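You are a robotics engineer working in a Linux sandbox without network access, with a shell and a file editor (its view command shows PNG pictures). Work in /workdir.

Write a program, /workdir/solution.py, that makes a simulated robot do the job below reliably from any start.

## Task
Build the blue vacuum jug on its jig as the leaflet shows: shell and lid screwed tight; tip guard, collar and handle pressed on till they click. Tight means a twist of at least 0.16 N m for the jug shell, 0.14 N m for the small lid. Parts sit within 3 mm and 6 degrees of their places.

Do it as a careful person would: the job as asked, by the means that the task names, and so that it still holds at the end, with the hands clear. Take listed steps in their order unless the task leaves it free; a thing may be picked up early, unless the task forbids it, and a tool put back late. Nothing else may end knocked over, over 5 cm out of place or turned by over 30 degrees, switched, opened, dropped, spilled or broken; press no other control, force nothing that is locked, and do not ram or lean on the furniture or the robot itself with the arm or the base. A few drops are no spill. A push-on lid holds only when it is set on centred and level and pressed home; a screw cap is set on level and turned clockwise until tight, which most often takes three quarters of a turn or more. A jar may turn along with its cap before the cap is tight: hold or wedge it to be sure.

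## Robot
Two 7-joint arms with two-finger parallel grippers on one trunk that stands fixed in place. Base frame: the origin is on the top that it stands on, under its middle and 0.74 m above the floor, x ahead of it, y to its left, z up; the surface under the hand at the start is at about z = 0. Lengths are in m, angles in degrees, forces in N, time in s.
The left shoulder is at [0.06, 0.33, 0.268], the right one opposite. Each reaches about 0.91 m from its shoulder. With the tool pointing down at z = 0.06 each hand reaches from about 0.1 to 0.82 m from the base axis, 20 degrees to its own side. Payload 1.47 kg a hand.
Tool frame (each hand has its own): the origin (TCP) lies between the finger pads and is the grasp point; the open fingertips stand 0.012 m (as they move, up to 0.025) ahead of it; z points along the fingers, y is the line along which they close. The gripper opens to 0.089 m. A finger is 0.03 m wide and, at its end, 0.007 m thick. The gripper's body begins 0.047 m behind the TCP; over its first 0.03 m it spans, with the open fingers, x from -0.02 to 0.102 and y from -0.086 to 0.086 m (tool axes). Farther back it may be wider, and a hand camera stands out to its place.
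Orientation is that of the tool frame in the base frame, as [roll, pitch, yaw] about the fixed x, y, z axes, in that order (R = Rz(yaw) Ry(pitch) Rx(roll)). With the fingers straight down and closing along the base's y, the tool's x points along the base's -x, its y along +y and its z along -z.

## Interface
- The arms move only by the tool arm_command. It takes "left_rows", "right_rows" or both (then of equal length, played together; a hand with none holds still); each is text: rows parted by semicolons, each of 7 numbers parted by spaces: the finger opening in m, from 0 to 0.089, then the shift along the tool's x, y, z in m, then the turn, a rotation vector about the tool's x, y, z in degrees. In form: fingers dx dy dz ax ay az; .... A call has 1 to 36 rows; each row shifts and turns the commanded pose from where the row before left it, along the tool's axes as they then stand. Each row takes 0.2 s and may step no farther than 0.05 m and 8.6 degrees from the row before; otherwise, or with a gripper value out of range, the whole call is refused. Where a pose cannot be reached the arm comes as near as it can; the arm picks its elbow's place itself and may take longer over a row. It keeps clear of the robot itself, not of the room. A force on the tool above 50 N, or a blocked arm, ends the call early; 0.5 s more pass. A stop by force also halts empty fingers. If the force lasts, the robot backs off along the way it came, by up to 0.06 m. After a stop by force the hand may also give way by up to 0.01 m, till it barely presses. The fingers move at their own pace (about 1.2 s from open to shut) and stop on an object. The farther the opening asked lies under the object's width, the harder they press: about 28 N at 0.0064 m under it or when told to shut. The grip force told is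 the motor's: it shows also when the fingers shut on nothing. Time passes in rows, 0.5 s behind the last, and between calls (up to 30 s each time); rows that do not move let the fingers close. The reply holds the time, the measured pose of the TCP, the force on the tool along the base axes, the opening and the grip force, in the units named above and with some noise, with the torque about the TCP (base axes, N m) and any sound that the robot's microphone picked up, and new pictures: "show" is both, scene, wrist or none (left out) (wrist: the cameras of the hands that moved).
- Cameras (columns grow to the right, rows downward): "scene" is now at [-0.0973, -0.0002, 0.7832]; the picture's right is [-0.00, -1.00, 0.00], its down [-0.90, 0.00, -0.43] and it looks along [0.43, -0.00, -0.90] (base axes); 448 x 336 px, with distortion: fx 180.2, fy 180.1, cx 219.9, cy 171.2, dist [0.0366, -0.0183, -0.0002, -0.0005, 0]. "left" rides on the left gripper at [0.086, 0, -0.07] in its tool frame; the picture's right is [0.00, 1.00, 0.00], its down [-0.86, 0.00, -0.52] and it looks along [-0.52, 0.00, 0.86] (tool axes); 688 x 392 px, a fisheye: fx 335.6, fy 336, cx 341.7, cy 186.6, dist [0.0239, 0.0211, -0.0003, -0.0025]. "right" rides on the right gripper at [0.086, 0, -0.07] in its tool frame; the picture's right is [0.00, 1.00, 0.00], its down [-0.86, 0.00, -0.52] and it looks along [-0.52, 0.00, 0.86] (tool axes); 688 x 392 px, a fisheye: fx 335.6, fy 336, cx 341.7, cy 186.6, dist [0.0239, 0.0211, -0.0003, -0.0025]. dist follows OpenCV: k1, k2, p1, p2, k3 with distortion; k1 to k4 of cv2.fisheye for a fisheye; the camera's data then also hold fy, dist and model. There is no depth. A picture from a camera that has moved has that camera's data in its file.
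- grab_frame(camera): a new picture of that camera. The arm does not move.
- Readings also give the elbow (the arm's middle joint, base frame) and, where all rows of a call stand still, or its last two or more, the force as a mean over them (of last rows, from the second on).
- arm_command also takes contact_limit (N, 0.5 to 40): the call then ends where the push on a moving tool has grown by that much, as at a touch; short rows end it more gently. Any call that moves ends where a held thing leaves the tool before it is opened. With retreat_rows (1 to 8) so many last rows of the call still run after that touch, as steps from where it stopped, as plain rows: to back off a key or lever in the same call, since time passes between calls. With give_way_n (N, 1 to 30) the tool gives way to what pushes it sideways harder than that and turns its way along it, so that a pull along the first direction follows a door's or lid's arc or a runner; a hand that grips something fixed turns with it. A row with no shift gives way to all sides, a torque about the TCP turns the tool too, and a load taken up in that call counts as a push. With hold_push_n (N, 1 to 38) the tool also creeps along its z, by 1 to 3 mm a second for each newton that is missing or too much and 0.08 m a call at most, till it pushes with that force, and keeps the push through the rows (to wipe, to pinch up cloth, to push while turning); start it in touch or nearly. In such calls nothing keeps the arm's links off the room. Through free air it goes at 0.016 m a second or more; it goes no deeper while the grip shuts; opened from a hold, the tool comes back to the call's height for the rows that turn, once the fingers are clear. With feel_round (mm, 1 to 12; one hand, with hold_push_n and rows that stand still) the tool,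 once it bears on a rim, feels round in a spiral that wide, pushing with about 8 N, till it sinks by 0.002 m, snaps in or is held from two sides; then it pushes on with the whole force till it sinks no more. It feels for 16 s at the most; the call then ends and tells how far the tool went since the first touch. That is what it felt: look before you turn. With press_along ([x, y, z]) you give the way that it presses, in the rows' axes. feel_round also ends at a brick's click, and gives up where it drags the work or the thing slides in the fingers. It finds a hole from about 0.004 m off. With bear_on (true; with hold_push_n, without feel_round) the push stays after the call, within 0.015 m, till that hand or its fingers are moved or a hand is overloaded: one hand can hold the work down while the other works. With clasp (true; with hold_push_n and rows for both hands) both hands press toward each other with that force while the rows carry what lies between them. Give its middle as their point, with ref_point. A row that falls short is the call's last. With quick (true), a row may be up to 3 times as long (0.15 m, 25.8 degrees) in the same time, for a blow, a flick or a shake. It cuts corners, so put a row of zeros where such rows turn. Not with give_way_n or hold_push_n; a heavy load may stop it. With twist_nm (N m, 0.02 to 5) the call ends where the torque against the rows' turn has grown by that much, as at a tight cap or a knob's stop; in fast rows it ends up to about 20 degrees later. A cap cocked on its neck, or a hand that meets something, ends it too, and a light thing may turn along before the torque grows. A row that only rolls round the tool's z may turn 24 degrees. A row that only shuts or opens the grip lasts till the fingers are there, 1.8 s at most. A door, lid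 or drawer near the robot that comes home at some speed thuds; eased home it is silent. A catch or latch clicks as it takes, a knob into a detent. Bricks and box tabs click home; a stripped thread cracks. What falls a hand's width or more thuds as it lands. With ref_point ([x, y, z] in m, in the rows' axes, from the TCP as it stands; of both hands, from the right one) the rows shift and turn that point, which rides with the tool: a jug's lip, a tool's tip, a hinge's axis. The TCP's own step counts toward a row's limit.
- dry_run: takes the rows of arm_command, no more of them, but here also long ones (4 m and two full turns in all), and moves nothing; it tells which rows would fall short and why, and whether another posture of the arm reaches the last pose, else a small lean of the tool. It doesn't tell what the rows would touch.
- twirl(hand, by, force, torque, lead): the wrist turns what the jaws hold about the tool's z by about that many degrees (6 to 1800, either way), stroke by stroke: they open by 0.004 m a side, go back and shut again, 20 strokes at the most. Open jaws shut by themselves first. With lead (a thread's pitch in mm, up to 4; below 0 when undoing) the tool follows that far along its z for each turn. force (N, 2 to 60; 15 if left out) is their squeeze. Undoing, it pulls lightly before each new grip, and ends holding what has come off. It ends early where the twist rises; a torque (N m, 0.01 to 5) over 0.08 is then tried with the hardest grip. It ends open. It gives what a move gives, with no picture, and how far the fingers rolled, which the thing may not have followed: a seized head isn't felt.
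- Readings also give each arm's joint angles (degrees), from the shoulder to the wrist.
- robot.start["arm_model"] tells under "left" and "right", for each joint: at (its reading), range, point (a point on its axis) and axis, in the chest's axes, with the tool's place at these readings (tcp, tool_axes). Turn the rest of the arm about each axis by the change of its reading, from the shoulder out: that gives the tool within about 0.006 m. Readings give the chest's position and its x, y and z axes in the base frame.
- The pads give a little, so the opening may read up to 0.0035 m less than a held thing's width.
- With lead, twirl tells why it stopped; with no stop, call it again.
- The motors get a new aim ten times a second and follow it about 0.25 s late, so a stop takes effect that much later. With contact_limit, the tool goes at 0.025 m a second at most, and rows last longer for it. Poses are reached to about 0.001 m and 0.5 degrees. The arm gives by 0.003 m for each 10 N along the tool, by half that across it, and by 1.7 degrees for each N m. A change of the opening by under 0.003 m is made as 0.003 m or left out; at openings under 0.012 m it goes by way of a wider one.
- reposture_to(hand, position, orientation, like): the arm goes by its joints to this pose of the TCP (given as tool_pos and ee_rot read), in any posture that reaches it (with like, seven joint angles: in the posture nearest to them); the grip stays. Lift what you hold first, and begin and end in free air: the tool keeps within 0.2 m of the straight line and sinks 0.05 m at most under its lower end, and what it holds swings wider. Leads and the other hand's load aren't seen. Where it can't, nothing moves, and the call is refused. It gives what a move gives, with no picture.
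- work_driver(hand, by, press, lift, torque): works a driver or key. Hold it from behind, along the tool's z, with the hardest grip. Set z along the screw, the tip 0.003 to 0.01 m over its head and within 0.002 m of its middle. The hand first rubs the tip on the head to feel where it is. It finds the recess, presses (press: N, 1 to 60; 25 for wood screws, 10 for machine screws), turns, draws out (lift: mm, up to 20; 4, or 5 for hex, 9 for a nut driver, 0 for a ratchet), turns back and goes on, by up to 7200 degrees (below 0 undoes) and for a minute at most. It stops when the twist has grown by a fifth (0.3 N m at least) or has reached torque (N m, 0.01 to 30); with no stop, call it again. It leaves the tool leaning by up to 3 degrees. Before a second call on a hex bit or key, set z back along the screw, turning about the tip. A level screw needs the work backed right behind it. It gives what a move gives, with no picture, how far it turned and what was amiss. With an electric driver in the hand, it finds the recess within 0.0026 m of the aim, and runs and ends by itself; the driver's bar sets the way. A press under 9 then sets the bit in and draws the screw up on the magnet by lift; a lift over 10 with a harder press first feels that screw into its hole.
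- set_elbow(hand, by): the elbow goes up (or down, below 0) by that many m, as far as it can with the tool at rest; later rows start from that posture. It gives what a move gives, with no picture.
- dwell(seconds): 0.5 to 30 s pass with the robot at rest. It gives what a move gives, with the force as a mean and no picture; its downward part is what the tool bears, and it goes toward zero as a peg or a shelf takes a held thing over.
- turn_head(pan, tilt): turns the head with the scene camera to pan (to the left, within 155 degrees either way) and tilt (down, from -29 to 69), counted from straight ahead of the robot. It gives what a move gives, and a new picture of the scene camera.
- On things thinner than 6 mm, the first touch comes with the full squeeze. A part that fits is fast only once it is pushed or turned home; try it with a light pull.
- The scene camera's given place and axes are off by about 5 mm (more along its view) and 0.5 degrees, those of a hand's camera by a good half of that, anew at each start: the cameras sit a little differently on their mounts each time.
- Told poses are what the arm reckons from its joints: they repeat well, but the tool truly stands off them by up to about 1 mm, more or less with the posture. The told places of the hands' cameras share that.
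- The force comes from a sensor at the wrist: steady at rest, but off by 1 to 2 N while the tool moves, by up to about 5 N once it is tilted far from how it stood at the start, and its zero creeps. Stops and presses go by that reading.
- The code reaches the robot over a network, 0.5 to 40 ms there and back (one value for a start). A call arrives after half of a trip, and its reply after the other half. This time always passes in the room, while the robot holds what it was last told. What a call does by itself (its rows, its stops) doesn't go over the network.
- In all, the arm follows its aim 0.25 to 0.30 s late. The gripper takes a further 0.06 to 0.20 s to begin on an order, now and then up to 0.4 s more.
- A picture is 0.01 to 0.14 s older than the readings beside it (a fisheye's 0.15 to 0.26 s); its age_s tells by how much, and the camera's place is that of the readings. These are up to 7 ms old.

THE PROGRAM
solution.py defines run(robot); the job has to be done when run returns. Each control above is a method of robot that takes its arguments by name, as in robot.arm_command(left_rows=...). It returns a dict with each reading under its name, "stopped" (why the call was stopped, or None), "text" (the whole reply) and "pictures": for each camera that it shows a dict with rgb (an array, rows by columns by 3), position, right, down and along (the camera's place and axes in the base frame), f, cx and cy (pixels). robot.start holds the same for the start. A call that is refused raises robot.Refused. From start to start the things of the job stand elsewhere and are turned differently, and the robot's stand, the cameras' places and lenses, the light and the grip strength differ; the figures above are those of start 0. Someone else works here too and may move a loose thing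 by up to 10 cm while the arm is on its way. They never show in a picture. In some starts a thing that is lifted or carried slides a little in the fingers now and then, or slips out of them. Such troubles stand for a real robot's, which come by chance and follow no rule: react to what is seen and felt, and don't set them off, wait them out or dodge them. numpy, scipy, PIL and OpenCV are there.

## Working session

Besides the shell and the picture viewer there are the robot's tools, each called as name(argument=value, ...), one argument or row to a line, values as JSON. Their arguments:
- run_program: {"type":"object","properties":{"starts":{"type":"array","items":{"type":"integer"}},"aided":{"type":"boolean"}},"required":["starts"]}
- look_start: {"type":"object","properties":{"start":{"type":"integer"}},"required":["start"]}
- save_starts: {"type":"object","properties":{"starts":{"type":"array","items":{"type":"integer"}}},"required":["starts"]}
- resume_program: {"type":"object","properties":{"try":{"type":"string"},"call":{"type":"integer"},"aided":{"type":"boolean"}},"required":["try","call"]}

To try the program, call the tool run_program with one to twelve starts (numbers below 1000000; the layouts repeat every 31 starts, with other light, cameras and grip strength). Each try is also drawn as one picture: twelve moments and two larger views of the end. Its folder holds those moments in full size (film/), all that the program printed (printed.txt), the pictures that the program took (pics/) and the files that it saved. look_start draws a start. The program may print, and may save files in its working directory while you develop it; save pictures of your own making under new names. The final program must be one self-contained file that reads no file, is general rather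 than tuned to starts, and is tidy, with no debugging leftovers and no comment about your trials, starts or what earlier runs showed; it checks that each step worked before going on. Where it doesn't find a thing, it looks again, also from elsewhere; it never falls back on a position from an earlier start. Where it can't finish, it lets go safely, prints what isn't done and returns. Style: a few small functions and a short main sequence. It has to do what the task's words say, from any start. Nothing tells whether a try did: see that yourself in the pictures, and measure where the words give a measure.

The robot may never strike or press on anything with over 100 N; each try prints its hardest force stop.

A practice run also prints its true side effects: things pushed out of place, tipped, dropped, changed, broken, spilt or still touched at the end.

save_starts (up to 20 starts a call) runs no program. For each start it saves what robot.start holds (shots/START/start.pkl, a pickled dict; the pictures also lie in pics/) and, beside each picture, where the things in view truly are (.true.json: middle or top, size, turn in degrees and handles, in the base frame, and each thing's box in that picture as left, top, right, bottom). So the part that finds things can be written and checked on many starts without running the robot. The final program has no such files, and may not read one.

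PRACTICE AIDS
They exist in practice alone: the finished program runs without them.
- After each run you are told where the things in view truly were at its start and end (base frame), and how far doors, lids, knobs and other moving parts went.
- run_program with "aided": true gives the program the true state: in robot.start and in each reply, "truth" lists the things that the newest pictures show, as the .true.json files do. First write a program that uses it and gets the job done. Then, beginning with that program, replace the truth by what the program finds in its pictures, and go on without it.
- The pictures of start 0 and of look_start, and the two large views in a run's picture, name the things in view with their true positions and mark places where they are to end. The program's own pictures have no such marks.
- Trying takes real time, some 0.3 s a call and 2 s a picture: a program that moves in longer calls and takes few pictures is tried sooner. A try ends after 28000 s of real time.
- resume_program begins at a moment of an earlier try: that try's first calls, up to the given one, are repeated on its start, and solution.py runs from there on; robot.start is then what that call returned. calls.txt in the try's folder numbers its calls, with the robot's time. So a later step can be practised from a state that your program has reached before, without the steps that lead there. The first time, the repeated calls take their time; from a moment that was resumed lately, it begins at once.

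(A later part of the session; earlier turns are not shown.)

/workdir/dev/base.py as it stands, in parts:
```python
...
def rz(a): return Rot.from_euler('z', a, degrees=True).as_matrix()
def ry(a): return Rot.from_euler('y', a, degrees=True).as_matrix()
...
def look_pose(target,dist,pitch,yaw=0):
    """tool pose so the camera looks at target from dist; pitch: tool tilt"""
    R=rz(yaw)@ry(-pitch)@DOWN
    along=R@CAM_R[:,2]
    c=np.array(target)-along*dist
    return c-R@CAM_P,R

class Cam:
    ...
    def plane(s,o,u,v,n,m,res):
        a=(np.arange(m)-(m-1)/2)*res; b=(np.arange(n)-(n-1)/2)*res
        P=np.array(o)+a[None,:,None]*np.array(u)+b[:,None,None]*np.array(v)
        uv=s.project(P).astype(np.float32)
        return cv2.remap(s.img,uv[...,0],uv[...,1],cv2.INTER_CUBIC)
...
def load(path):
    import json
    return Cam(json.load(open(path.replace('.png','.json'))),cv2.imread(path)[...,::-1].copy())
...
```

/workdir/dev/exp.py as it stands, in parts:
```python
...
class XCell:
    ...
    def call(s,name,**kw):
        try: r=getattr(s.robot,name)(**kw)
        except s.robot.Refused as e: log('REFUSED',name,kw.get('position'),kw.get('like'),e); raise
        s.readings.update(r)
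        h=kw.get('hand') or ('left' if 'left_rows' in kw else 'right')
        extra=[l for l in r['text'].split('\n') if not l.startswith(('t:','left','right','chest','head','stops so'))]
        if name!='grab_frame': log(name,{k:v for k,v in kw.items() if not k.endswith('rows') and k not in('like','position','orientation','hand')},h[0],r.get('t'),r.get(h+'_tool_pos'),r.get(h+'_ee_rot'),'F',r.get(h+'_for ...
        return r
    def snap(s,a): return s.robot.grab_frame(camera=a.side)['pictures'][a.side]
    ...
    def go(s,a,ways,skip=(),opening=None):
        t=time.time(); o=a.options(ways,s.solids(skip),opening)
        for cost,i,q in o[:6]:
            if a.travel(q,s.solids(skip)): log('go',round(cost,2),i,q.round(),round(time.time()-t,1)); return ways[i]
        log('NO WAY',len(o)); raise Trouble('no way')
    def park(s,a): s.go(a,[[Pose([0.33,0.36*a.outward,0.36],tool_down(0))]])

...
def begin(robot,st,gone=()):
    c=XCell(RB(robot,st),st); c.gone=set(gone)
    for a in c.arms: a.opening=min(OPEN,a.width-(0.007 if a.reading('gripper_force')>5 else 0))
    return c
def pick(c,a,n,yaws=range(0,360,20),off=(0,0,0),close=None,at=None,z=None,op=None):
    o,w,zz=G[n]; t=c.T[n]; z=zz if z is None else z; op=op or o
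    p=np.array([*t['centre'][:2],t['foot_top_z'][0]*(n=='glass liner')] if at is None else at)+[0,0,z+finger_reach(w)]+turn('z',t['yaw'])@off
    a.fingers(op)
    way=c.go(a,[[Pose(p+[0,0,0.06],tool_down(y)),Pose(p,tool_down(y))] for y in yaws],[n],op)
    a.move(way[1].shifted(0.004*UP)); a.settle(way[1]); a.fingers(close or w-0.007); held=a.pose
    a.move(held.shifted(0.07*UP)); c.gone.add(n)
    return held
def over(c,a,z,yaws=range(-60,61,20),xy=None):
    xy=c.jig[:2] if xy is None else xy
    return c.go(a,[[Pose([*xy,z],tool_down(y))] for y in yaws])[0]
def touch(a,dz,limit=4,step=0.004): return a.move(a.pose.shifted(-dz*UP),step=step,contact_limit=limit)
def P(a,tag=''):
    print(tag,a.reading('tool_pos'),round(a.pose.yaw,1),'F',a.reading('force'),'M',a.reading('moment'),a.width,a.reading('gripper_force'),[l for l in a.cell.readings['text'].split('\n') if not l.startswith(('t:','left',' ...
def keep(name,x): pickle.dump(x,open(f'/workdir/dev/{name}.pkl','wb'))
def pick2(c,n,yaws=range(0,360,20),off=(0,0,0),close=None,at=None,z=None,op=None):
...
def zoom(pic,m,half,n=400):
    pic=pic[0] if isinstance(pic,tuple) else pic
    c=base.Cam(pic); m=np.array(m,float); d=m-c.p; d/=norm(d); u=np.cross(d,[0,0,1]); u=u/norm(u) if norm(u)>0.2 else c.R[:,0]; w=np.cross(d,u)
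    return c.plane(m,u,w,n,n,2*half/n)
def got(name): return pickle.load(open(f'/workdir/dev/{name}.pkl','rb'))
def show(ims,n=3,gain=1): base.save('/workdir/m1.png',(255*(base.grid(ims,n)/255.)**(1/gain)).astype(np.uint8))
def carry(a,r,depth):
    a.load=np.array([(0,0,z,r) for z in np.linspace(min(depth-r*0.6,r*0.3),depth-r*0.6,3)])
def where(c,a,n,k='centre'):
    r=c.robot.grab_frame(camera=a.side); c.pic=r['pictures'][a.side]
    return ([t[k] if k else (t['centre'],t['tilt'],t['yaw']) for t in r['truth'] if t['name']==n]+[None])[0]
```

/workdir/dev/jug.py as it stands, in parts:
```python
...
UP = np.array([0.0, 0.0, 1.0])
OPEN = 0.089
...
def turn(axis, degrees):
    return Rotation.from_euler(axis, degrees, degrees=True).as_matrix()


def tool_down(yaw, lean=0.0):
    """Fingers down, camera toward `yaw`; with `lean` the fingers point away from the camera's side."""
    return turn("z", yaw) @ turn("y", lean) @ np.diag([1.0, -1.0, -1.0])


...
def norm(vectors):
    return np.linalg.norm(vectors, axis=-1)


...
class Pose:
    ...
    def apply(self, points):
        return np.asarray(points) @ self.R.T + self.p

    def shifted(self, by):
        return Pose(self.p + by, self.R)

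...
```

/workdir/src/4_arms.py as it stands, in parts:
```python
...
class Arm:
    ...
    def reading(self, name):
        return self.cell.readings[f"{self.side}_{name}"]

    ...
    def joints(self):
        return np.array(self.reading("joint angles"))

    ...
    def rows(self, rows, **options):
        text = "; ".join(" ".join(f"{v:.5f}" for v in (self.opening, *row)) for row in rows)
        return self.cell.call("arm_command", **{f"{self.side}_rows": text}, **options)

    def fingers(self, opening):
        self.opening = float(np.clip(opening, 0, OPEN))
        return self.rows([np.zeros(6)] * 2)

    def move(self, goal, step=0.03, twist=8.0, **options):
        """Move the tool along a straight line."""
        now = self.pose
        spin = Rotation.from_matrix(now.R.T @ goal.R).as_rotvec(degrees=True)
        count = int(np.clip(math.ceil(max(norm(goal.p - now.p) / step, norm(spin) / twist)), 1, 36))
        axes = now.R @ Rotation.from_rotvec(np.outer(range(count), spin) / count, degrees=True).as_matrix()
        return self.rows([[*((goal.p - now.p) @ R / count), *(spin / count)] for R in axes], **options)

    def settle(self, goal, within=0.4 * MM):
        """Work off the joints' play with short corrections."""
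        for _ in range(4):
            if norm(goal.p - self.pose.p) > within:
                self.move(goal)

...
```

View /workdir/m1.png

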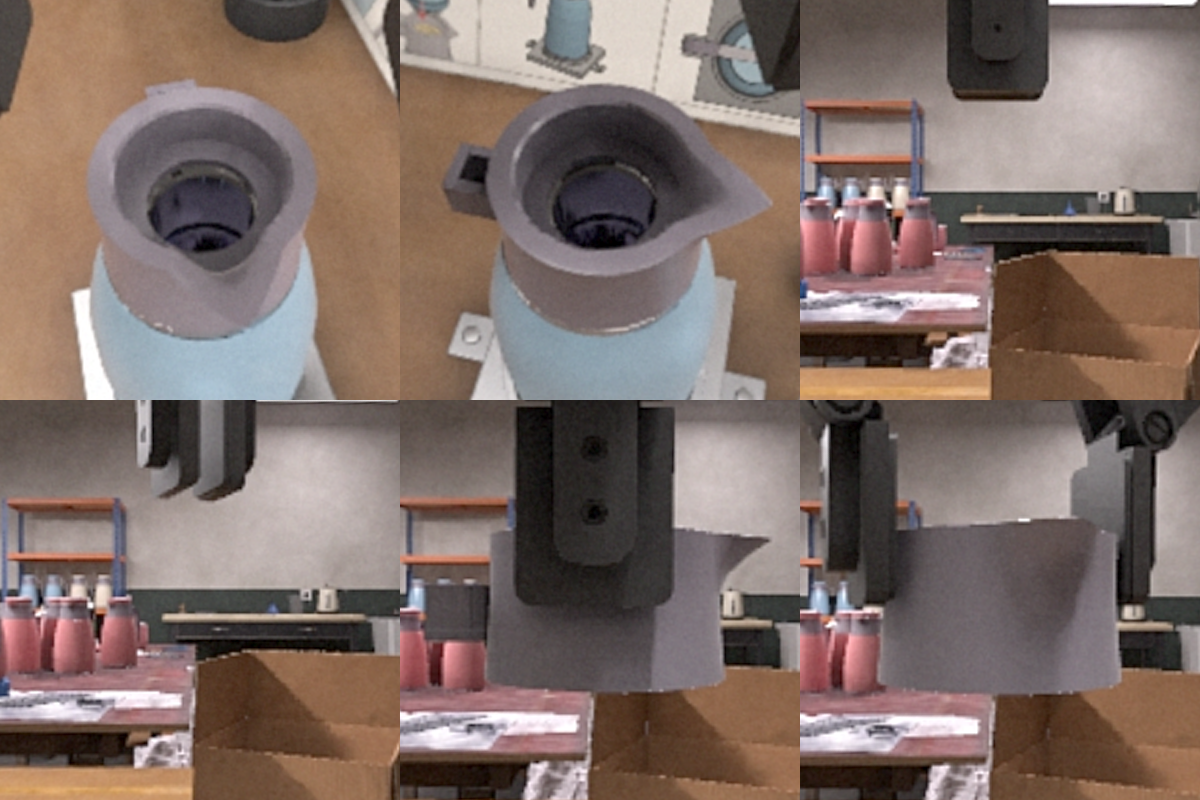

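```bash
cd /workdir
cat > /tmp/v.py <<'E'
import sys; sys.path.insert(0,'/workdir/dev')
from exp import *
D={**got('show10'),**got('show22')}; ims=[]
def side(k,H,half,n=480):
    pic,pose,held=D[k][:3]; c=base.Cam(pic); o=pose.apply([0,0,held.p[2]]); d=(o-c.p)*[1,1,0]; d/=norm(d); u=np.cross(d,UP)
    im=c.plane(o+H/2*UP,u,-UP,n,n,2*half/n).copy(); s=n/(2*half)
    for r in np.arange(-0.07,0.0701,0.01): cv2.line(im,(int(n/2+r*s),n-8),(int(n/2+r*s),n),(255,255,0),1)
    for z in np.arange(0,0.141,0.01): cv2.line(im,(0,int(n/2-(z-H/2)*s)),(8,int(n/2-(z-H/2)*s)),(255,255,0),1)
    return im
show([side(('small base cap','side',0),0.02,0.048),side(('glass liner','side',0),0.136,0.08),side(('short strainer','side',0),0.042,0.03),side(('small lid','side',0),0.032,0.048),
 zoom(D['glass liner','under'][0],D['glass liner','under'][1].apply([0,0,0.125]),0.048,480),zoom(D['small lid','under'][0],D['small lid','under'][1].apply([0,0,0.03]),0.048,480)],3,1.3)
E
python3 /tmp/v.py
```

```text
(no output)
```

View /workdir/m1.png

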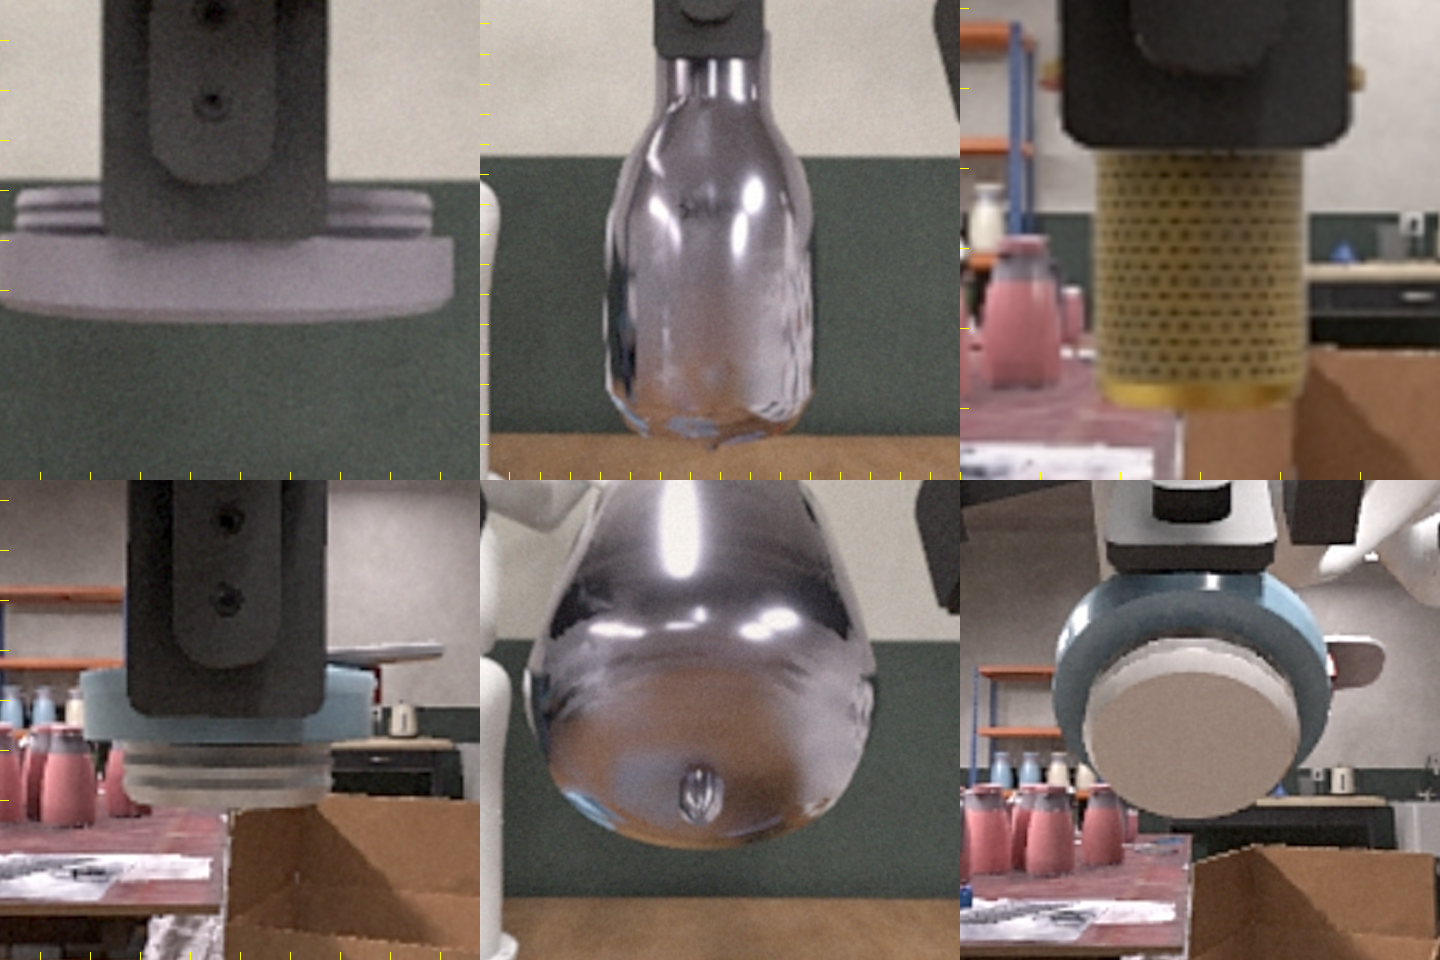

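```bash
cd /workdir; cat >> dev/exp.py <<'E'
def observe(c,b,target,dist=0.17,pitch=59):
    yaw=-90*b.outward
    pp,R=base.look_pose(target,dist,pitch,yaw)
    c.go(b,[[Pose(pp+[0,0.08*b.outward,0.04],base.rz(yaw)@base.ry(-30)@base.DOWN)]]); b.move(Pose(pp,R))
def unobserve(c,b):
    b.move(Pose(b.pose.p+[0,0.08*b.outward,0.04],base.rz(-90*b.outward)@base.ry(-30)@base.DOWN)); c.park(b)
def sideview(pic,o,half,n=480):
    c=base.Cam(pic); d=(o-c.p)*[1,1,0]; d/=norm(d); u=np.cross(d,UP)
    im=c.plane(o,u,-UP,n,n,2*half/n).copy(); s=n/(2*half)
    for r in np.arange(-0.07,0.0701,0.01): cv2.line(im,(int(n/2+r*s),n-8),(int(n/2+r*s),n),(255,255,0),1); cv2.line(im,(0,int(n/2-r*s)),(8,int(n/2-r*s)),(255,255,0),1)
    return im
E
cat > solution.py <<'E'
import sys; sys.path.insert(0,'/workdir/dev')
from exp import *
def run(robot):
    c=begin(robot,4,['small base cap','tip guard','rubber cushion','neck gasket','glass liner','trim ring','spout collar']); a=c.right; out={}
    c.T['jug shell'].update(centre=[0.28,0.01,0.092],foot_top_z=[0,0.185]); n='jug handle'
    for y in (90,0,-90):
        c.go(a,[[Pose([0.415,-0.241,0.165],tool_down(y))]]); out['hover',y]=(c.snap(a),a.pose)
    held=pick(c,a,n,yaws=[-90],off=(0.01,0,0),z=0.1055); P(a,held.p); print(where(c,a,n,0)); out['hand']=(c.pic,a.pose); carry(a,0.04,0.11)
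    c.go(a,[[Pose([0.33,0.0,0.37],tool_down(0))]]); b=c.left
    observe(c,b,[0.33,0,0.31],0.17); out['side']=(c.snap(b),a.pose)
    a.move(Pose([0.33,0.0,0.37],tool_down(90))); out['end']=(c.snap(b),a.pose)
    keep('asm6',out); unobserve(c,b)
E
```

```text
(no output)
```

resume_program(
  try="028_start4",
  call=210,
  aided=true,
)

```text
start 4: the program ran to its end; ended at 337 s after 24 calls; force stops 0; side effects: none; picture: runs/029_start4/film.png
truly, at the start (base frame, m): small base cap middle [0.131, 0.078, 0.01], turned 16.0 degrees; rubber cushion middle [0.587, 0.367, 0.006], turned -42.0 degrees; glass liner middle [0.281, 0.297, 0.068], turned -161.0 degrees; neck gasket middle [0.33, 0.384, 0.006], turned -86.0 degrees; trim ring middle [0.346, -0.421, 0.002], turned -159.0 degrees; short strainer middle [0.351, -0.102, 0.021], turned 91.0 degrees; tip guard middle [0.162, 0.239, 0.006], turned 0.0 degrees; jug shell middle [0.363, 0.152, 0.068], turned -79.0 degrees; spout collar middle [0.384, 0.001, 0.018], turned 55.0 degrees; jug handle middle [0.415, -0.251, 0.064], turned 90.0 degrees; small lid middle [0.26, -0.114, 0.016], turned -123.0 degrees; leaflet middle [0.551, 0.098, 0.133], turned -91.0 degrees
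truly, at the end (base frame, m): small base cap middle [0.28, 0.01, 0.022], turned 27.0 degrees; glass liner middle [0.281, 0.009, 0.094], turned 136.0 degrees; neck gasket middle [0.28, 0.009, 0.159], turned -134.0 degrees; trim ring middle [0.28, 0.01, 0.146], turned -80.0 degrees; short strainer middle [0.351, -0.102, 0.021], turned 91.0 degrees; jug shell middle [0.28, 0.01, 0.092], turned 99.0 degrees; spout collar middle [0.28, 0.011, 0.167], turned -91.0 degrees; jug handle middle [0.411, -0.239, 0.067], turned 89.0 degrees; small lid middle [0.26, -0.114, 0.016], turned -123.0 degrees; leaflet middle [0.551, 0.098, 0.133], turned -91.0 degrees
[ 0.4149 -0.2404  0.13  ] [0.4143, -0.2404, 0.2007] -89.6 F [-0.4, 0.2, -0.4] M [-0.05, -0.04, 0.0] 0.0068 0.0 ['stopped in row 3 (right hand): the held thing left the tool; the commanded pose is now the measured one']
([0.411, -0.239, 0.067], 21, 89.0)
```

```bash
cd /workdir; cat > /tmp/v.py <<'E'
import sys; sys.path.insert(0,'/workdir/dev')
from exp import *
D=got('asm6'); ims=[zoom(D['hover',y],[0.415,-0.251,0.095],0.045,400) for y in (90,0,-90)]
ims+=[zoom(D['hand'],D['hand'][1].apply([0,0,0.04]),0.06,400)]+[sideview(D[k][0],D[k][1].apply([0,0,0.06]),0.06,400) for k in('side','end')]
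show(ims,3,1.3)
E
python3 /tmp/v.py; tail -n 1 runs/029*/calls.txt
```

```text
234 336.9 s reposture_to
```

View /workdir/m1.png

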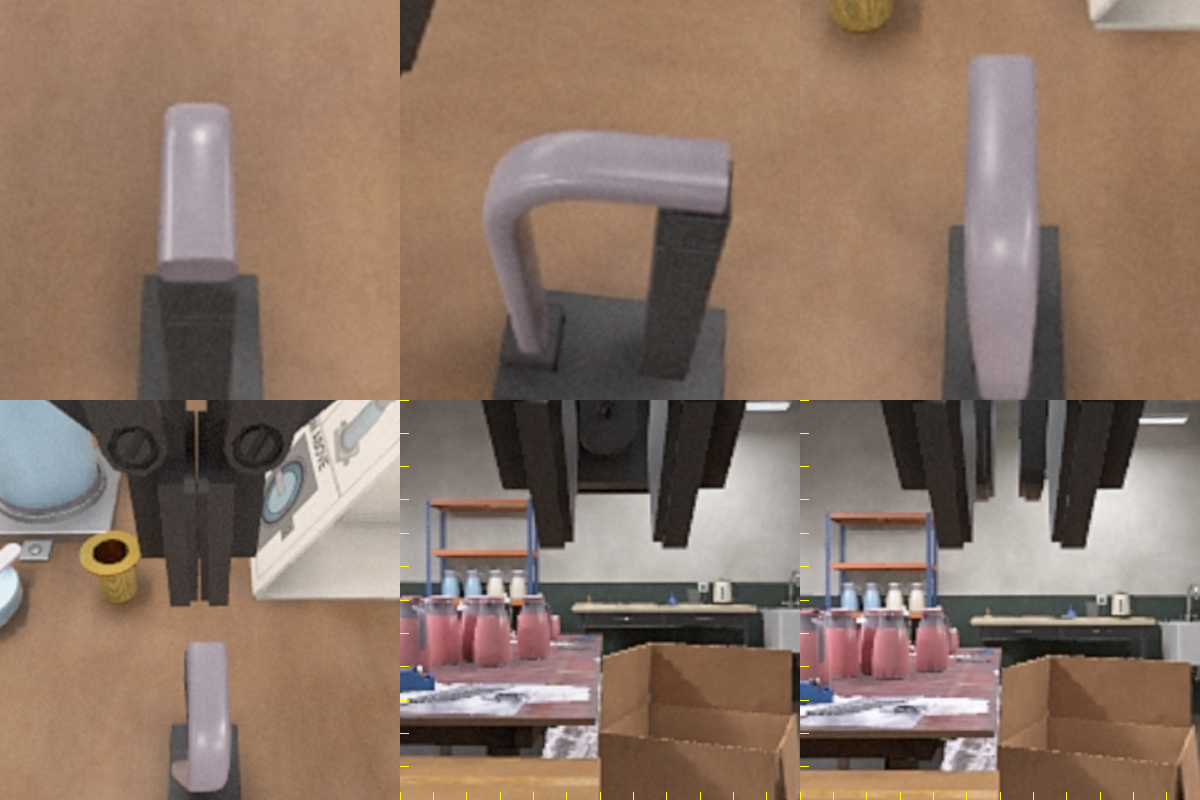

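```bash
cd /workdir; sed -n '5,16p' runs/029*/log.txt | cut -c1-190; sed -n '211,224p' runs/029*/calls.txt | tr '\n' ';'
```

```text
reposture_to {} r 313.2 [0.4155, -0.2407, 0.1653] [-180.0, -0.1, -90.2] F [-0.4, 0.3, -0.4] M [-0.05, -0.04, 0.0] w 0.0752 0.1 
go 0.52 0 [ 14. -15.   0. 144.  -0.  51. 104.] 1.5
arm_command {} r 314.8 [0.4155, -0.2407, 0.1653] [180.0, -0.1, -90.1] F [-0.4, 0.2, -0.4] M [-0.04, -0.05, 0.0] w 0.0404 0.1 
reposture_to {} r 315.6 [0.4148, -0.2408, 0.1907] [180.0, 0.0, -90.2] F [-0.2, 0.3, -0.4] M [-0.06, -0.03, -0.01] w 0.0404 0.0 
go 1.04 0 [ 14. -17.   0. 141.  -0.  56. 104.] 0.6
arm_command {} r 316.8 [0.4157, -0.2412, 0.1351] [-180.0, -0.1, -89.7] F [-0.1, 0.2, -0.3] M [-0.03, -0.03, 0.01] w 0.0404 0.1 
arm_command {} r 317.5 [0.4145, -0.2404, 0.1302] [179.9, -0.1, -90.1] F [-0.2, 0.2, -0.4] M [-0.04, -0.03, 0.0] w 0.0404 0.0 
arm_command {} r 318.2 [0.4148, -0.2414, 0.1301] [-180.0, -0.1, -90.1] F [-0.3, 0.3, -0.4] M [-0.05, -0.03, 0.0] w 0.0404 0.1 
arm_command {} r 318.9 [0.4156, -0.2415, 0.1309] [179.9, 0.4, -90.2] F [-0.3, 0.3, -0.4] M [-0.06, -0.03, 0.0] w 0.0404 0.1 
arm_command {} r 319.7 [0.4148, -0.2405, 0.131] [180.0, -0.1, -89.6] F [-0.4, 0.3, -0.3] M [-0.04, -0.05, 0.0] w 0.0404 0.0 
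arm_command {} r 321.9 [0.4149, -0.2404, 0.13] [-180.0, 0.0, -89.7] F [0.1, 0.5, -0.2] M [-0.07, -0.04, -0.02] w 0.0149 28.2 
arm_command {} r 323.1 [0.4143, -0.2404, 0.2007] [-179.6, 0.0, -89.6] F [-0.4, 0.2, -0.4] M [-0.05, -0.04, 0.0] w 0.0068 0.0 ['stopped in row 3 (right hand): the held thing left the tool; th
211 308.2 s reposture_to;212 308.2 s grab_frame;213 310.7 s reposture_to;214 310.7 s grab_frame;215 313.2 s reposture_to;216 313.2 s grab_frame;217 314.8 s arm_command;218 315.6 s reposture_to;219 316.8 s arm_command;220 317.5 s arm_command;221 318.2 s arm_command;222 318.9 s arm_command;223 319.7 s arm_command;224 321.9 s arm_command;
```

```bash
cd /workdir; cat > solution.py <<'E'
import sys; sys.path.insert(0,'/workdir/dev')
from exp import *
def run(robot):
    c=begin(robot,4,['small base cap','tip guard','rubber cushion','neck gasket','glass liner','trim ring','spout collar','jug handle']); a=c.right; out={}
    c.T['jug shell'].update(centre=[0.28,0.01,0.092],foot_top_z=[0,0.185]); n='jug handle'
    out['hand0']=(c.snap(a),a.pose)
    for k in range(6):
        a.rows([[0,0,-0.002,0,0,0]]*2); P(a)
    a.move(a.pose.shifted(0.05*UP),step=0.01); P(a)
    print(where(c,a,n,0)); out['hand']=(c.pic,a.pose); carry(a,0.04,0.11)
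    c.go(a,[[Pose([0.33,0.0,0.37],tool_down(0))]]); b=c.left; b.fingers(OPEN)
    observe(c,b,[0.33,0,0.31],0.19); out['side']=(c.snap(b),a.pose)
    a.move(Pose([0.33,0.0,0.37],tool_down(90))); out['end']=(c.snap(b),a.pose)
    keep('asm7',out); unobserve(c,b); P(a)
E
```

```text
(no output)
```

resume_program(
  try="029_start4",
  call=224,
  aided=true,
)

```text
start 4: the program ran to its end; ended at 345 s after 18 calls; force stops 0; side effects: asm handle is still touched; picture: runs/030_start4/film.png
truly, at the start (base frame, m): small base cap middle [0.131, 0.078, 0.01], turned 16.0 degrees; rubber cushion middle [0.587, 0.367, 0.006], turned -42.0 degrees; glass liner middle [0.281, 0.297, 0.068], turned -161.0 degrees; neck gasket middle [0.33, 0.384, 0.006], turned -86.0 degrees; trim ring middle [0.346, -0.421, 0.002], turned -159.0 degrees; short strainer middle [0.351, -0.102, 0.021], turned 91.0 degrees; tip guard middle [0.162, 0.239, 0.006], turned 0.0 degrees; jug shell middle [0.363, 0.152, 0.068], turned -79.0 degrees; spout collar middle [0.384, 0.001, 0.018], turned 55.0 degrees; jug handle middle [0.415, -0.251, 0.064], turned 90.0 degrees; small lid middle [0.26, -0.114, 0.016], turned -123.0 degrees; leaflet middle [0.551, 0.098, 0.133], turned -91.0 degrees
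truly, at the end (base frame, m): small base cap middle [0.28, 0.01, 0.022], turned 27.0 degrees; glass liner middle [0.281, 0.009, 0.094], turned 136.0 degrees; neck gasket middle [0.28, 0.009, 0.159], turned -134.0 degrees; trim ring middle [0.28, 0.01, 0.146], turned -80.0 degrees; short strainer middle [0.351, -0.102, 0.021], turned 91.0 degrees; jug shell middle [0.28, 0.01, 0.092], turned 99.0 degrees; spout collar middle [0.28, 0.011, 0.167], turned -91.0 degrees; jug handle middle [0.329, 0.012, 0.304], turned -90.0 degrees; small lid middle [0.26, -0.114, 0.016], turned -123.0 degrees; leaflet middle [0.551, 0.098, 0.133], turned -91.0 degrees
 [0.4148, -0.2404, 0.1343] -89.6 F [-0.4, 0.3, -0.6] M [-0.06, -0.07, -0.01] 0.0149 28.0 
 [0.4149, -0.2403, 0.1387] -89.6 F [-0.5, 0.4, -0.5] M [-0.07, -0.05, -0.02] 0.0149 27.8 
 [0.4147, -0.2405, 0.1426] -89.6 F [-0.4, 0.3, -0.6] M [-0.06, -0.06, 0.0] 0.0149 28.2 
 [0.4142, -0.2406, 0.1461] -89.6 F [-0.6, 0.4, -0.6] M [-0.07, -0.07, -0.01] 0.0149 27.7 
 [0.4144, -0.2405, 0.1509] -89.6 F [-0.3, 0.4, -0.5] M [-0.08, -0.03, 0.0] 0.0149 27.7 
 [0.4149, -0.2405, 0.1542] -89.6 F [-0.3, 0.3, -0.5] M [-0.05, -0.04, -0.01] 0.0149 27.6 
 [0.4145, -0.2404, 0.2039] -89.7 F [-0.5, 0.4, -0.5] M [-0.07, -0.06, -0.01] 0.0149 27.8 
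([0.415, -0.251, 0.139], 1, 90.0)
 [0.3293, 0.0005, 0.3694] 90.2 F [-0.5, 0.3, -0.7] M [-0.06, -0.05, 0.0] 0.0149 27.9
```

```bash
cd /workdir; cat > /tmp/v.py <<'E'
import sys; sys.path.insert(0,'/workdir/dev')
from exp import *
D=got('asm7'); ims=[zoom(D[k],D[k][1].apply([0,0,0.04]),0.05,400) for k in ('hand0','hand')]+[sideview(D[k][0],D[k][1].apply([0,0,0.06]),0.06,400) for k in('side','end')]
show(ims,4,1.3)
E
python3 /tmp/v.py; tail -n 1 runs/030*/calls.txt
```

```text
242 345.4 s reposture_to
```

View /workdir/m1.png

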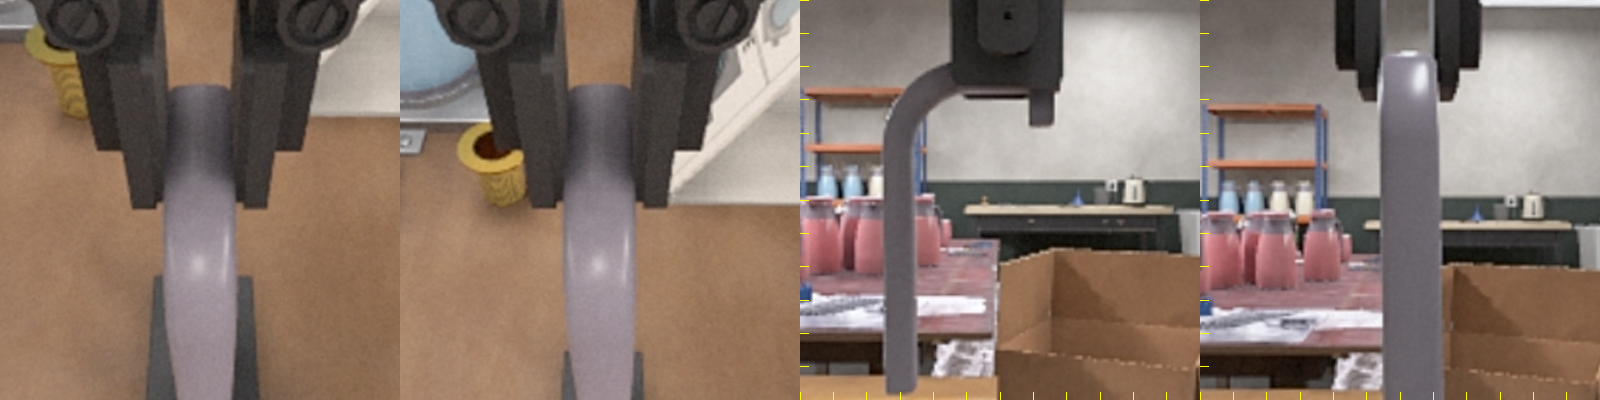

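```bash
cd /workdir; cat > solution.py <<'E'
import sys; sys.path.insert(0,'/workdir/dev')
from exp import *
def run(robot):
    c=begin(robot,4,['small base cap','tip guard','rubber cushion','neck gasket','glass liner','trim ring','spout collar','jug handle']); a=c.right; out={}
    c.T['jug shell'].update(centre=[0.28,0.01,0.092],foot_top_z=[0,0.19]); n='jug handle'
    g=Pose([0.2806,0.01+0.0461,0.217],tool_down(89.5))
    a.move(g.shifted([0,0.01,0.12])); a.move(g.shifted(0.01*UP),step=0.015,contact_limit=5); a.settle(g); P(a); out['over']=(c.snap(a),a.pose)
    touch(a,0.02,3,0.002); P(a); print(where(c,a,n,0))
    r=a.rows([[0]*6]*5,hold_push_n=25,feel_round=3); P(a); print(where(c,a,n,0))
    a.fingers(0.03); a.move(a.pose.shifted(0.05*UP)); print(where(c,a,n,0)); out[n]=(c.pic,a.pose)
    n='short strainer'; a,held=pick2(c,n,z=0.033); P(a,held.p); carry(a,0.022,held.p[2])
    w=over(c,a,held.p[2]+0.22,yaws=[0,20,-20]); a.move(w.shifted(-0.03*UP)); a.settle(w.shifted(-0.034*UP)); a.load=a.load[:0]
    touch(a,0.06,3); P(a,a.pose.p[2]-held.p[2]);  print(where(c,a,n,0)); out['in']=(c.pic,a.pose); a.fingers(0.05); a.move(a.pose.shifted(0.06*UP)); print(where(c,a,n,0)); out[n]=(c.pic,a.pose)
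    keep('asm8',out)
E
```

```text
(no output)
```

resume_program(
  try="030_start4",
  call=242,
  aided=true,
)

```text
start 4: the program ran to its end; ended at 400 s after 32 calls; force stops 0; side effects: none; picture: runs/031_start4/film.png
truly, at the start (base frame, m): small base cap middle [0.131, 0.078, 0.01], turned 16.0 degrees; rubber cushion middle [0.587, 0.367, 0.006], turned -42.0 degrees; glass liner middle [0.281, 0.297, 0.068], turned -161.0 degrees; neck gasket middle [0.33, 0.384, 0.006], turned -86.0 degrees; trim ring middle [0.346, -0.421, 0.002], turned -159.0 degrees; short strainer middle [0.351, -0.102, 0.021], turned 91.0 degrees; tip guard middle [0.162, 0.239, 0.006], turned 0.0 degrees; jug shell middle [0.363, 0.152, 0.068], turned -79.0 degrees; spout collar middle [0.384, 0.001, 0.018], turned 55.0 degrees; jug handle middle [0.415, -0.251, 0.064], turned 90.0 degrees; small lid middle [0.26, -0.114, 0.016], turned -123.0 degrees; leaflet middle [0.551, 0.098, 0.133], turned -91.0 degrees
truly, at the end (base frame, m): small base cap middle [0.28, 0.01, 0.022], turned 26.0 degrees; trim ring middle [0.279, 0.011, 0.146], turned -82.0 degrees; short strainer middle [0.279, 0.009, 0.15], turned 105.0 degrees; jug shell middle [0.28, 0.01, 0.092], turned 97.0 degrees; spout collar middle [0.28, 0.011, 0.167], turned -92.0 degrees; jug handle middle [0.282, 0.066, 0.132], turned -92.0 degrees; small lid middle [0.26, -0.114, 0.016], turned -123.0 degrees; leaflet middle [0.551, 0.098, 0.133], turned -91.0 degrees
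 [0.2807, 0.056, 0.2172] 89.2 F [-0.6, 0.7, -0.3] M [-0.09, -0.08, -0.01] 0.0149 27.5 
 [0.2809, 0.0564, 0.1985] 89.2 F [-0.4, 0.5, 0.5] M [-0.06, -0.04, -0.01] 0.0149 27.9 ["stopped in row 10 (right hand): the force on the tool changed by as much as was asked; the commanded pose now lies on the row's line, as far along as the tool got"]
([0.28, 0.067, 0.133], 1, -91.0)
 [0.2822, 0.055, 0.1986] 90.5 F [-1.8, 4.9, 6.9] M [-0.05, -0.03, -0.07] 0.0149 27.7 ['the right tool went since the first touch: [0.0011, -0.0016, 0.0006]']
([0.282, 0.067, 0.133], 1, -90.0)
([0.282, 0.066, 0.132], 3, -92.0)
[ 0.3512 -0.1023  0.0572] [0.3502, -0.1026, 0.1266] -40.0 F [-0.1, 0.4, -0.4] M [-0.05, 0.0, 0.0] 0.0408 21.9 
0.1506 [0.2801, 0.0096, 0.2078] -20.1 F [0.2, 0.5, 0.6] M [-0.05, 0.04, -0.01] 0.0408 21.7 ["stopped in row 11 (left hand): the force on the tool changed by as much as was asked; the commanded pose now lies on the row's line, as far along as the tool got"]
([0.28, 0.009, 0.172], 0, 111.0)
([0.279, 0.009, 0.15], 0, 105.0)
```

```bash
cd /workdir; cat > /tmp/v.py <<'E'
import sys; sys.path.insert(0,'/workdir/dev')
from exp import *
D=got('asm8'); show([zoom(v,[0.28,0.02,0.18],0.055,350) for v in D.values()],4,1.3)
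E
python3 /tmp/v.py; tail -n 1 runs/031*/calls.txt
```

```text
274 400.4 s grab_frame
```

View /workdir/m1.png

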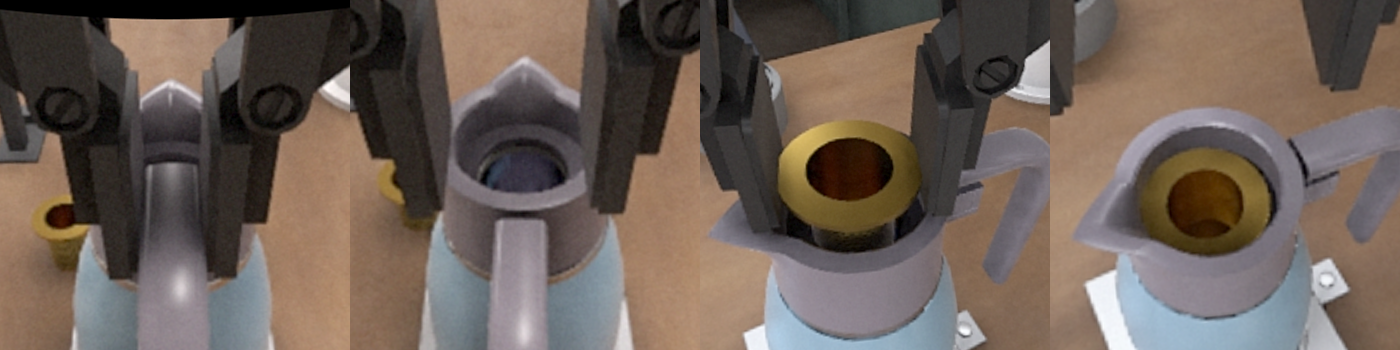

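```bash
cd /workdir; sed -n '243,252p' runs/031*/calls.txt | tr '\n' ';'; cat > solution.py <<'E'
import sys; sys.path.insert(0,'/workdir/dev')
from exp import *
def run(robot):
    c=begin(robot,4,['small base cap','tip guard','rubber cushion','neck gasket','glass liner','trim ring','spout collar','jug handle']); a=c.right; out={}
    c.T['jug shell'].update(centre=[0.28,0.01,0.092],foot_top_z=[0,0.19]); n='jug handle'
    P(a)
    for f in (8,14,20,26,32,38):
        r=a.rows([[0]*6]*5,hold_push_n=f); P(a,f)
        if 'heard' in r['text']: break
    a.fingers(0.03); a.move(a.pose.shifted(0.05*UP)); print(where(c,a,n,0)); out[n]=(c.pic,a.pose)
    n='short strainer'; a,held=pick2(c,n,z=0.037); P(a,held.p); carry(a,0.022,held.p[2])
    w=over(c,a,held.p[2]+0.22,yaws=[0,20,-20]); a.move(w.shifted(-0.03*UP)); a.settle(w.shifted(-0.034*UP)); a.load=a.load[:0]
    touch(a,0.06,3); P(a,a.pose.p[2]-held.p[2]);  a.fingers(0.05); a.move(a.pose.shifted(0.06*UP)); print(where(c,a,n,0)); out[n]=(c.pic,a.pose)
    n='small lid'; t=c.T[n]; a,held=pick2(c,n,yaws=[t['yaw']+u+v for u in (0,180) for v in (-30,-15,0,15,30)],off=(0.007,0,0)); P(a,held.p); carry(a,0.04,held.p[2])
    w=over(c,a,held.p[2]+0.23,yaws=[60*-a.outward]); a.move(w.shifted(-0.035*UP)); a.settle(w.shifted(-0.04*UP)); a.load=a.load[:0]
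    touch(a,0.03,3); P(a,a.pose.p[2]-held.p[2]); print(where(c,a,n,0)); out['in']=(c.pic,a.pose)
    for k in range(3):
        r=a.rows([[0,0,0,0,0,7.5]]*6,hold_push_n=6,twist_nm=0.2); P(a,k)
    r=c.call('twirl',hand=a.side,by=720,force=28,torque=0.2,lead=4); P(a); print(where(c,a,n,0),a.joints)
    a.move(a.pose.shifted(0.06*UP)); out[n]=(c.snap(a),a.pose)
    keep('asm8',out)
E
```

```text
243 346.5 s arm_command;244 352.3 s arm_command;245 353.0 s arm_command;246 353.0 s grab_frame;247 355.9 s arm_command;248 355.9 s grab_frame;249 373.0 s arm_command;250 373.1 s grab_frame;251 374.8 s arm_command;252 375.7 s arm_command;
```

resume_program(
  try="031_start4",
  call=248,
  aided=true,
)

```text
start 4: the program ran to its end; ended at 429 s after 49 calls; force stops 0; side effects: none; picture: runs/032_start4/film.png
truly, at the start (base frame, m): small base cap middle [0.131, 0.078, 0.01], turned 16.0 degrees; rubber cushion middle [0.587, 0.367, 0.006], turned -42.0 degrees; glass liner middle [0.281, 0.297, 0.068], turned -161.0 degrees; neck gasket middle [0.33, 0.384, 0.006], turned -86.0 degrees; trim ring middle [0.346, -0.421, 0.002], turned -159.0 degrees; short strainer middle [0.351, -0.102, 0.021], turned 91.0 degrees; tip guard middle [0.162, 0.239, 0.006], turned 0.0 degrees; jug shell middle [0.363, 0.152, 0.068], turned -79.0 degrees; spout collar middle [0.384, 0.001, 0.018], turned 55.0 degrees; jug handle middle [0.415, -0.251, 0.064], turned 90.0 degrees; small lid middle [0.26, -0.114, 0.016], turned -123.0 degrees; leaflet middle [0.551, 0.098, 0.133], turned -91.0 degrees
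truly, at the end (base frame, m): small base cap middle [0.278, 0.015, 0.038], turned 27.0 degrees; trim ring middle [0.264, 0.064, 0.151], turned -80.0 degrees; jug shell middle [0.27, 0.042, 0.102], turned 99.0 degrees; spout collar middle [0.261, 0.072, 0.17], turned -91.0 degrees; jug handle middle [0.267, 0.111, 0.116], turned -91.0 degrees; small lid middle [0.265, 0.078, 0.194], turned 160.0 degrees; leaflet middle [0.551, 0.098, 0.133], turned -91.0 degrees
 [0.281, 0.0565, 0.1984] 89.2 F [-0.4, 0.6, 0.5] M [-0.06, -0.06, -0.01] 0.0149 27.4 ['taken']
8 [0.2813, 0.0574, 0.1979] 89.2 F [-0.9, -0.4, 7.9] M [-0.15, -0.03, -0.01] 0.0149 28.0 
14 [0.2816, 0.0585, 0.198] 89.2 F [-1.6, -0.2, 13.7] M [-0.23, -0.02, -0.01] 0.0149 28.0 
20 [0.2816, 0.0596, 0.1967] 89.2 F [-2.3, -0.9, 20.2] M [-0.42, 0.05, -0.04] 0.0149 27.5 ['heard: snap']
([0.281, 0.068, 0.132], 0, -91.0)
[ 0.3504 -0.1023  0.0614] [0.35, -0.1016, 0.1318] -40.4 F [0.2, 0.2, -0.4] M [-0.04, 0.03, -0.01] 0.0413 21.6 
0.1465 [0.2808, 0.0098, 0.2079] -20.0 F [-0.1, -0.1, 0.4] M [-0.03, -0.04, -0.01] 0.0404 16.4 ["stopped in row 12 (left hand): the force on the tool changed by as much as was asked; the commanded pose now lies on the row's line, as far along as the tool got"]
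([0.28, 0.01, 0.15], 0, 117.0)
[ 0.2562 -0.1196  0.0379] [0.256, -0.1196, 0.1083] -93.4 F [-0.1, -0.1, -0.2] M [0.03, 0.0, -0.02] 0.0588 24.4 
0.1763 [0.2809, 0.0106, 0.2142] -60.0 F [0.3, -0.3, 0.3] M [0.06, -0.22, -0.04] 0.0588 24.2 ["stopped in row 6 (left hand): the force on the tool changed by as much as was asked; the commanded pose now lies on the row's line, as far along as the tool got"]
([0.28, 0.017, 0.192], 0, -89.0)
0 [0.2805, 0.0101, 0.2134] -105.1 F [-1.2, 0.4, 5.9] M [0.01, 0.06, 0.02] 0.0588 24.2 
1 [0.2804, 0.01, 0.2129] -150.3 F [-1.0, 2.2, 6.6] M [0.06, 0.08, 0.02] 0.0588 24.5 
2 [0.2803, 0.0104, 0.2125] 164.8 F [-1.0, 1.7, 7.0] M [0.38, -0.04, 0.01] 0.0588 24.4 
 [0.28, 0.0098, 0.2096] -15.3 F [-0.1, -0.3, 0.3] M [0.04, -0.01, -0.02] 0.0 21.2 ['fingers rolled: 0.0', 'strokes: 0', 'stopped: the grip shut on nothing']
([0.265, 0.078, 0.194], 24, 160.0) [ 41.8 -15.   12.6 135.4   4.5  58.9  36.4]
```

```bash
cd /workdir; python3 /tmp/v.py; tail -n 1 runs/032*/calls.txt
```

```text
297 428.8 s grab_frame
```

View /workdir/m1.png

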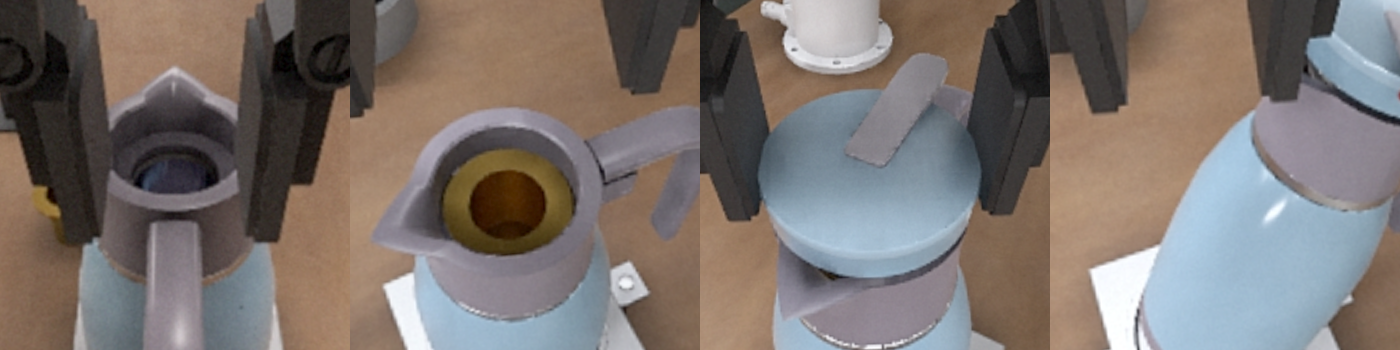

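```bash
cd /workdir
tail -n 8 runs/032*/calls.txt | tr '\n' ';'
cat > solution.py <<'E'
import sys; sys.path.insert(0,'/workdir/dev')
from exp import *
def run(robot):
    c=begin(robot,4); a=c.left; n='small lid'; o=a.opening; print(where(c,a,n,0))
    for s in range(3):
        at=a.pose; a.fingers(0.072); a.move(at.shifted(0.022*UP)); back=Pose(at.p,turn('z',179.9)@at.R)
        a.rows([[0,0,0,0,0,-20]]*9); a.settle(back.shifted(0.022*UP),0.001); a.move(back.shifted(0.002*UP)); a.settle(back); a.fingers(o); P(a,a.joints[6])
        r=a.rows([[0,0,0,0,0,5]]*36,hold_push_n=5,twist_nm=0.08); P(a,s); print(where(c,a,n,0))
        if r['stopped']: break
    for k in range(25):
        a.rows([[0,0,0,0,0,2]]+[[0]*6]*2); print(round(a.pose.yaw,1),a.reading('moment')[2],end='; ')
        if abs(a.reading('moment')[2])>0.6 or 'heard' in c.readings['text']: break
    P(a); print(where(c,a,n,0))
E
```

```text
290 404.5 s grab_frame;291 406.2 s arm_command;292 408.0 s arm_command;293 409.8 s arm_command;294 427.8 s twirl;295 427.8 s grab_frame;296 428.8 s arm_command;297 428.8 s grab_frame;
```

resume_program(
  try="032_start4",
  call=293,
  aided=true,
)

```text
start 4: the program ran to its end; ended at 461 s after 38 calls; force stops 0; side effects: asm lid is still touched; picture: runs/033_start4/film.png
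truly, at the start (base frame, m): small base cap middle [0.131, 0.078, 0.01], turned 16.0 degrees; rubber cushion middle [0.587, 0.367, 0.006], turned -42.0 degrees; glass liner middle [0.281, 0.297, 0.068], turned -161.0 degrees; neck gasket middle [0.33, 0.384, 0.006], turned -86.0 degrees; trim ring middle [0.346, -0.421, 0.002], turned -159.0 degrees; short strainer middle [0.351, -0.102, 0.021], turned 91.0 degrees; tip guard middle [0.162, 0.239, 0.006], turned 0.0 degrees; jug shell middle [0.363, 0.152, 0.068], turned -79.0 degrees; spout collar middle [0.384, 0.001, 0.018], turned 55.0 degrees; jug handle middle [0.415, -0.251, 0.064], turned 90.0 degrees; small lid middle [0.26, -0.114, 0.016], turned -123.0 degrees; leaflet middle [0.551, 0.098, 0.133], turned -91.0 degrees
truly, at the end (base frame, m): small base cap middle [0.28, 0.01, 0.022], turned 21.0 degrees; trim ring middle [0.28, 0.009, 0.147], turned -86.0 degrees; jug shell middle [0.28, 0.01, 0.092], turned 93.0 degrees; spout collar middle [0.28, 0.01, 0.167], turned -97.0 degrees; jug handle middle [0.287, 0.067, 0.132], turned -97.0 degrees; small lid middle [0.281, 0.017, 0.188], turned -97.0 degrees; leaflet middle [0.551, 0.098, 0.133], turned -91.0 degrees
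([0.285, 0.005, 0.191], 0, 136.0)
37.4 [0.2809, 0.0102, 0.2128] -15.4 F [0.1, 0.5, 0.2] M [0.0, 0.0, -0.01] 0.0588 27.2 
0 [0.2811, 0.0097, 0.2109] 164.8 F [-1.5, 1.5, 4.2] M [0.04, 0.03, 0.02] 0.0588 27.6 
([0.276, 0.014, 0.189], 0, -44.0)
35.8 [0.2811, 0.01, 0.2111] -15.6 F [-0.3, 0.8, 0.3] M [-0.05, -0.03, -0.02] 0.0584 27.0 
1 [0.2809, 0.0094, 0.2108] -40.3 F [-0.8, 0.2, 1.0] M [0.03, -0.01, -0.06] 0.0584 27.4 ['stopped in row 7 (left hand): the torque grew by the amount asked; the commanded pose is now the measured one']
([0.277, 0.016, 0.188], 0, -69.0)
-42.3 0.0; -44.2 0.03; -46.2 0.03; -48.1 0.1; -50.0 0.13; -52.0 0.14; -54.0 0.15; -55.8 0.18; -57.9 0.2; -59.9 0.21; -61.8 0.21; -63.8 0.21; -65.8 0.26; -67.3 0.51; -69.0 0.77;  [0.2808, 0.0093, 0.2106] -69.0 F [0.0, 0.4, 0.2] M [-0.02, 0.07, 0.77] 0.0584 26.9 
([0.281, 0.017, 0.188], 0, -97.0)
```

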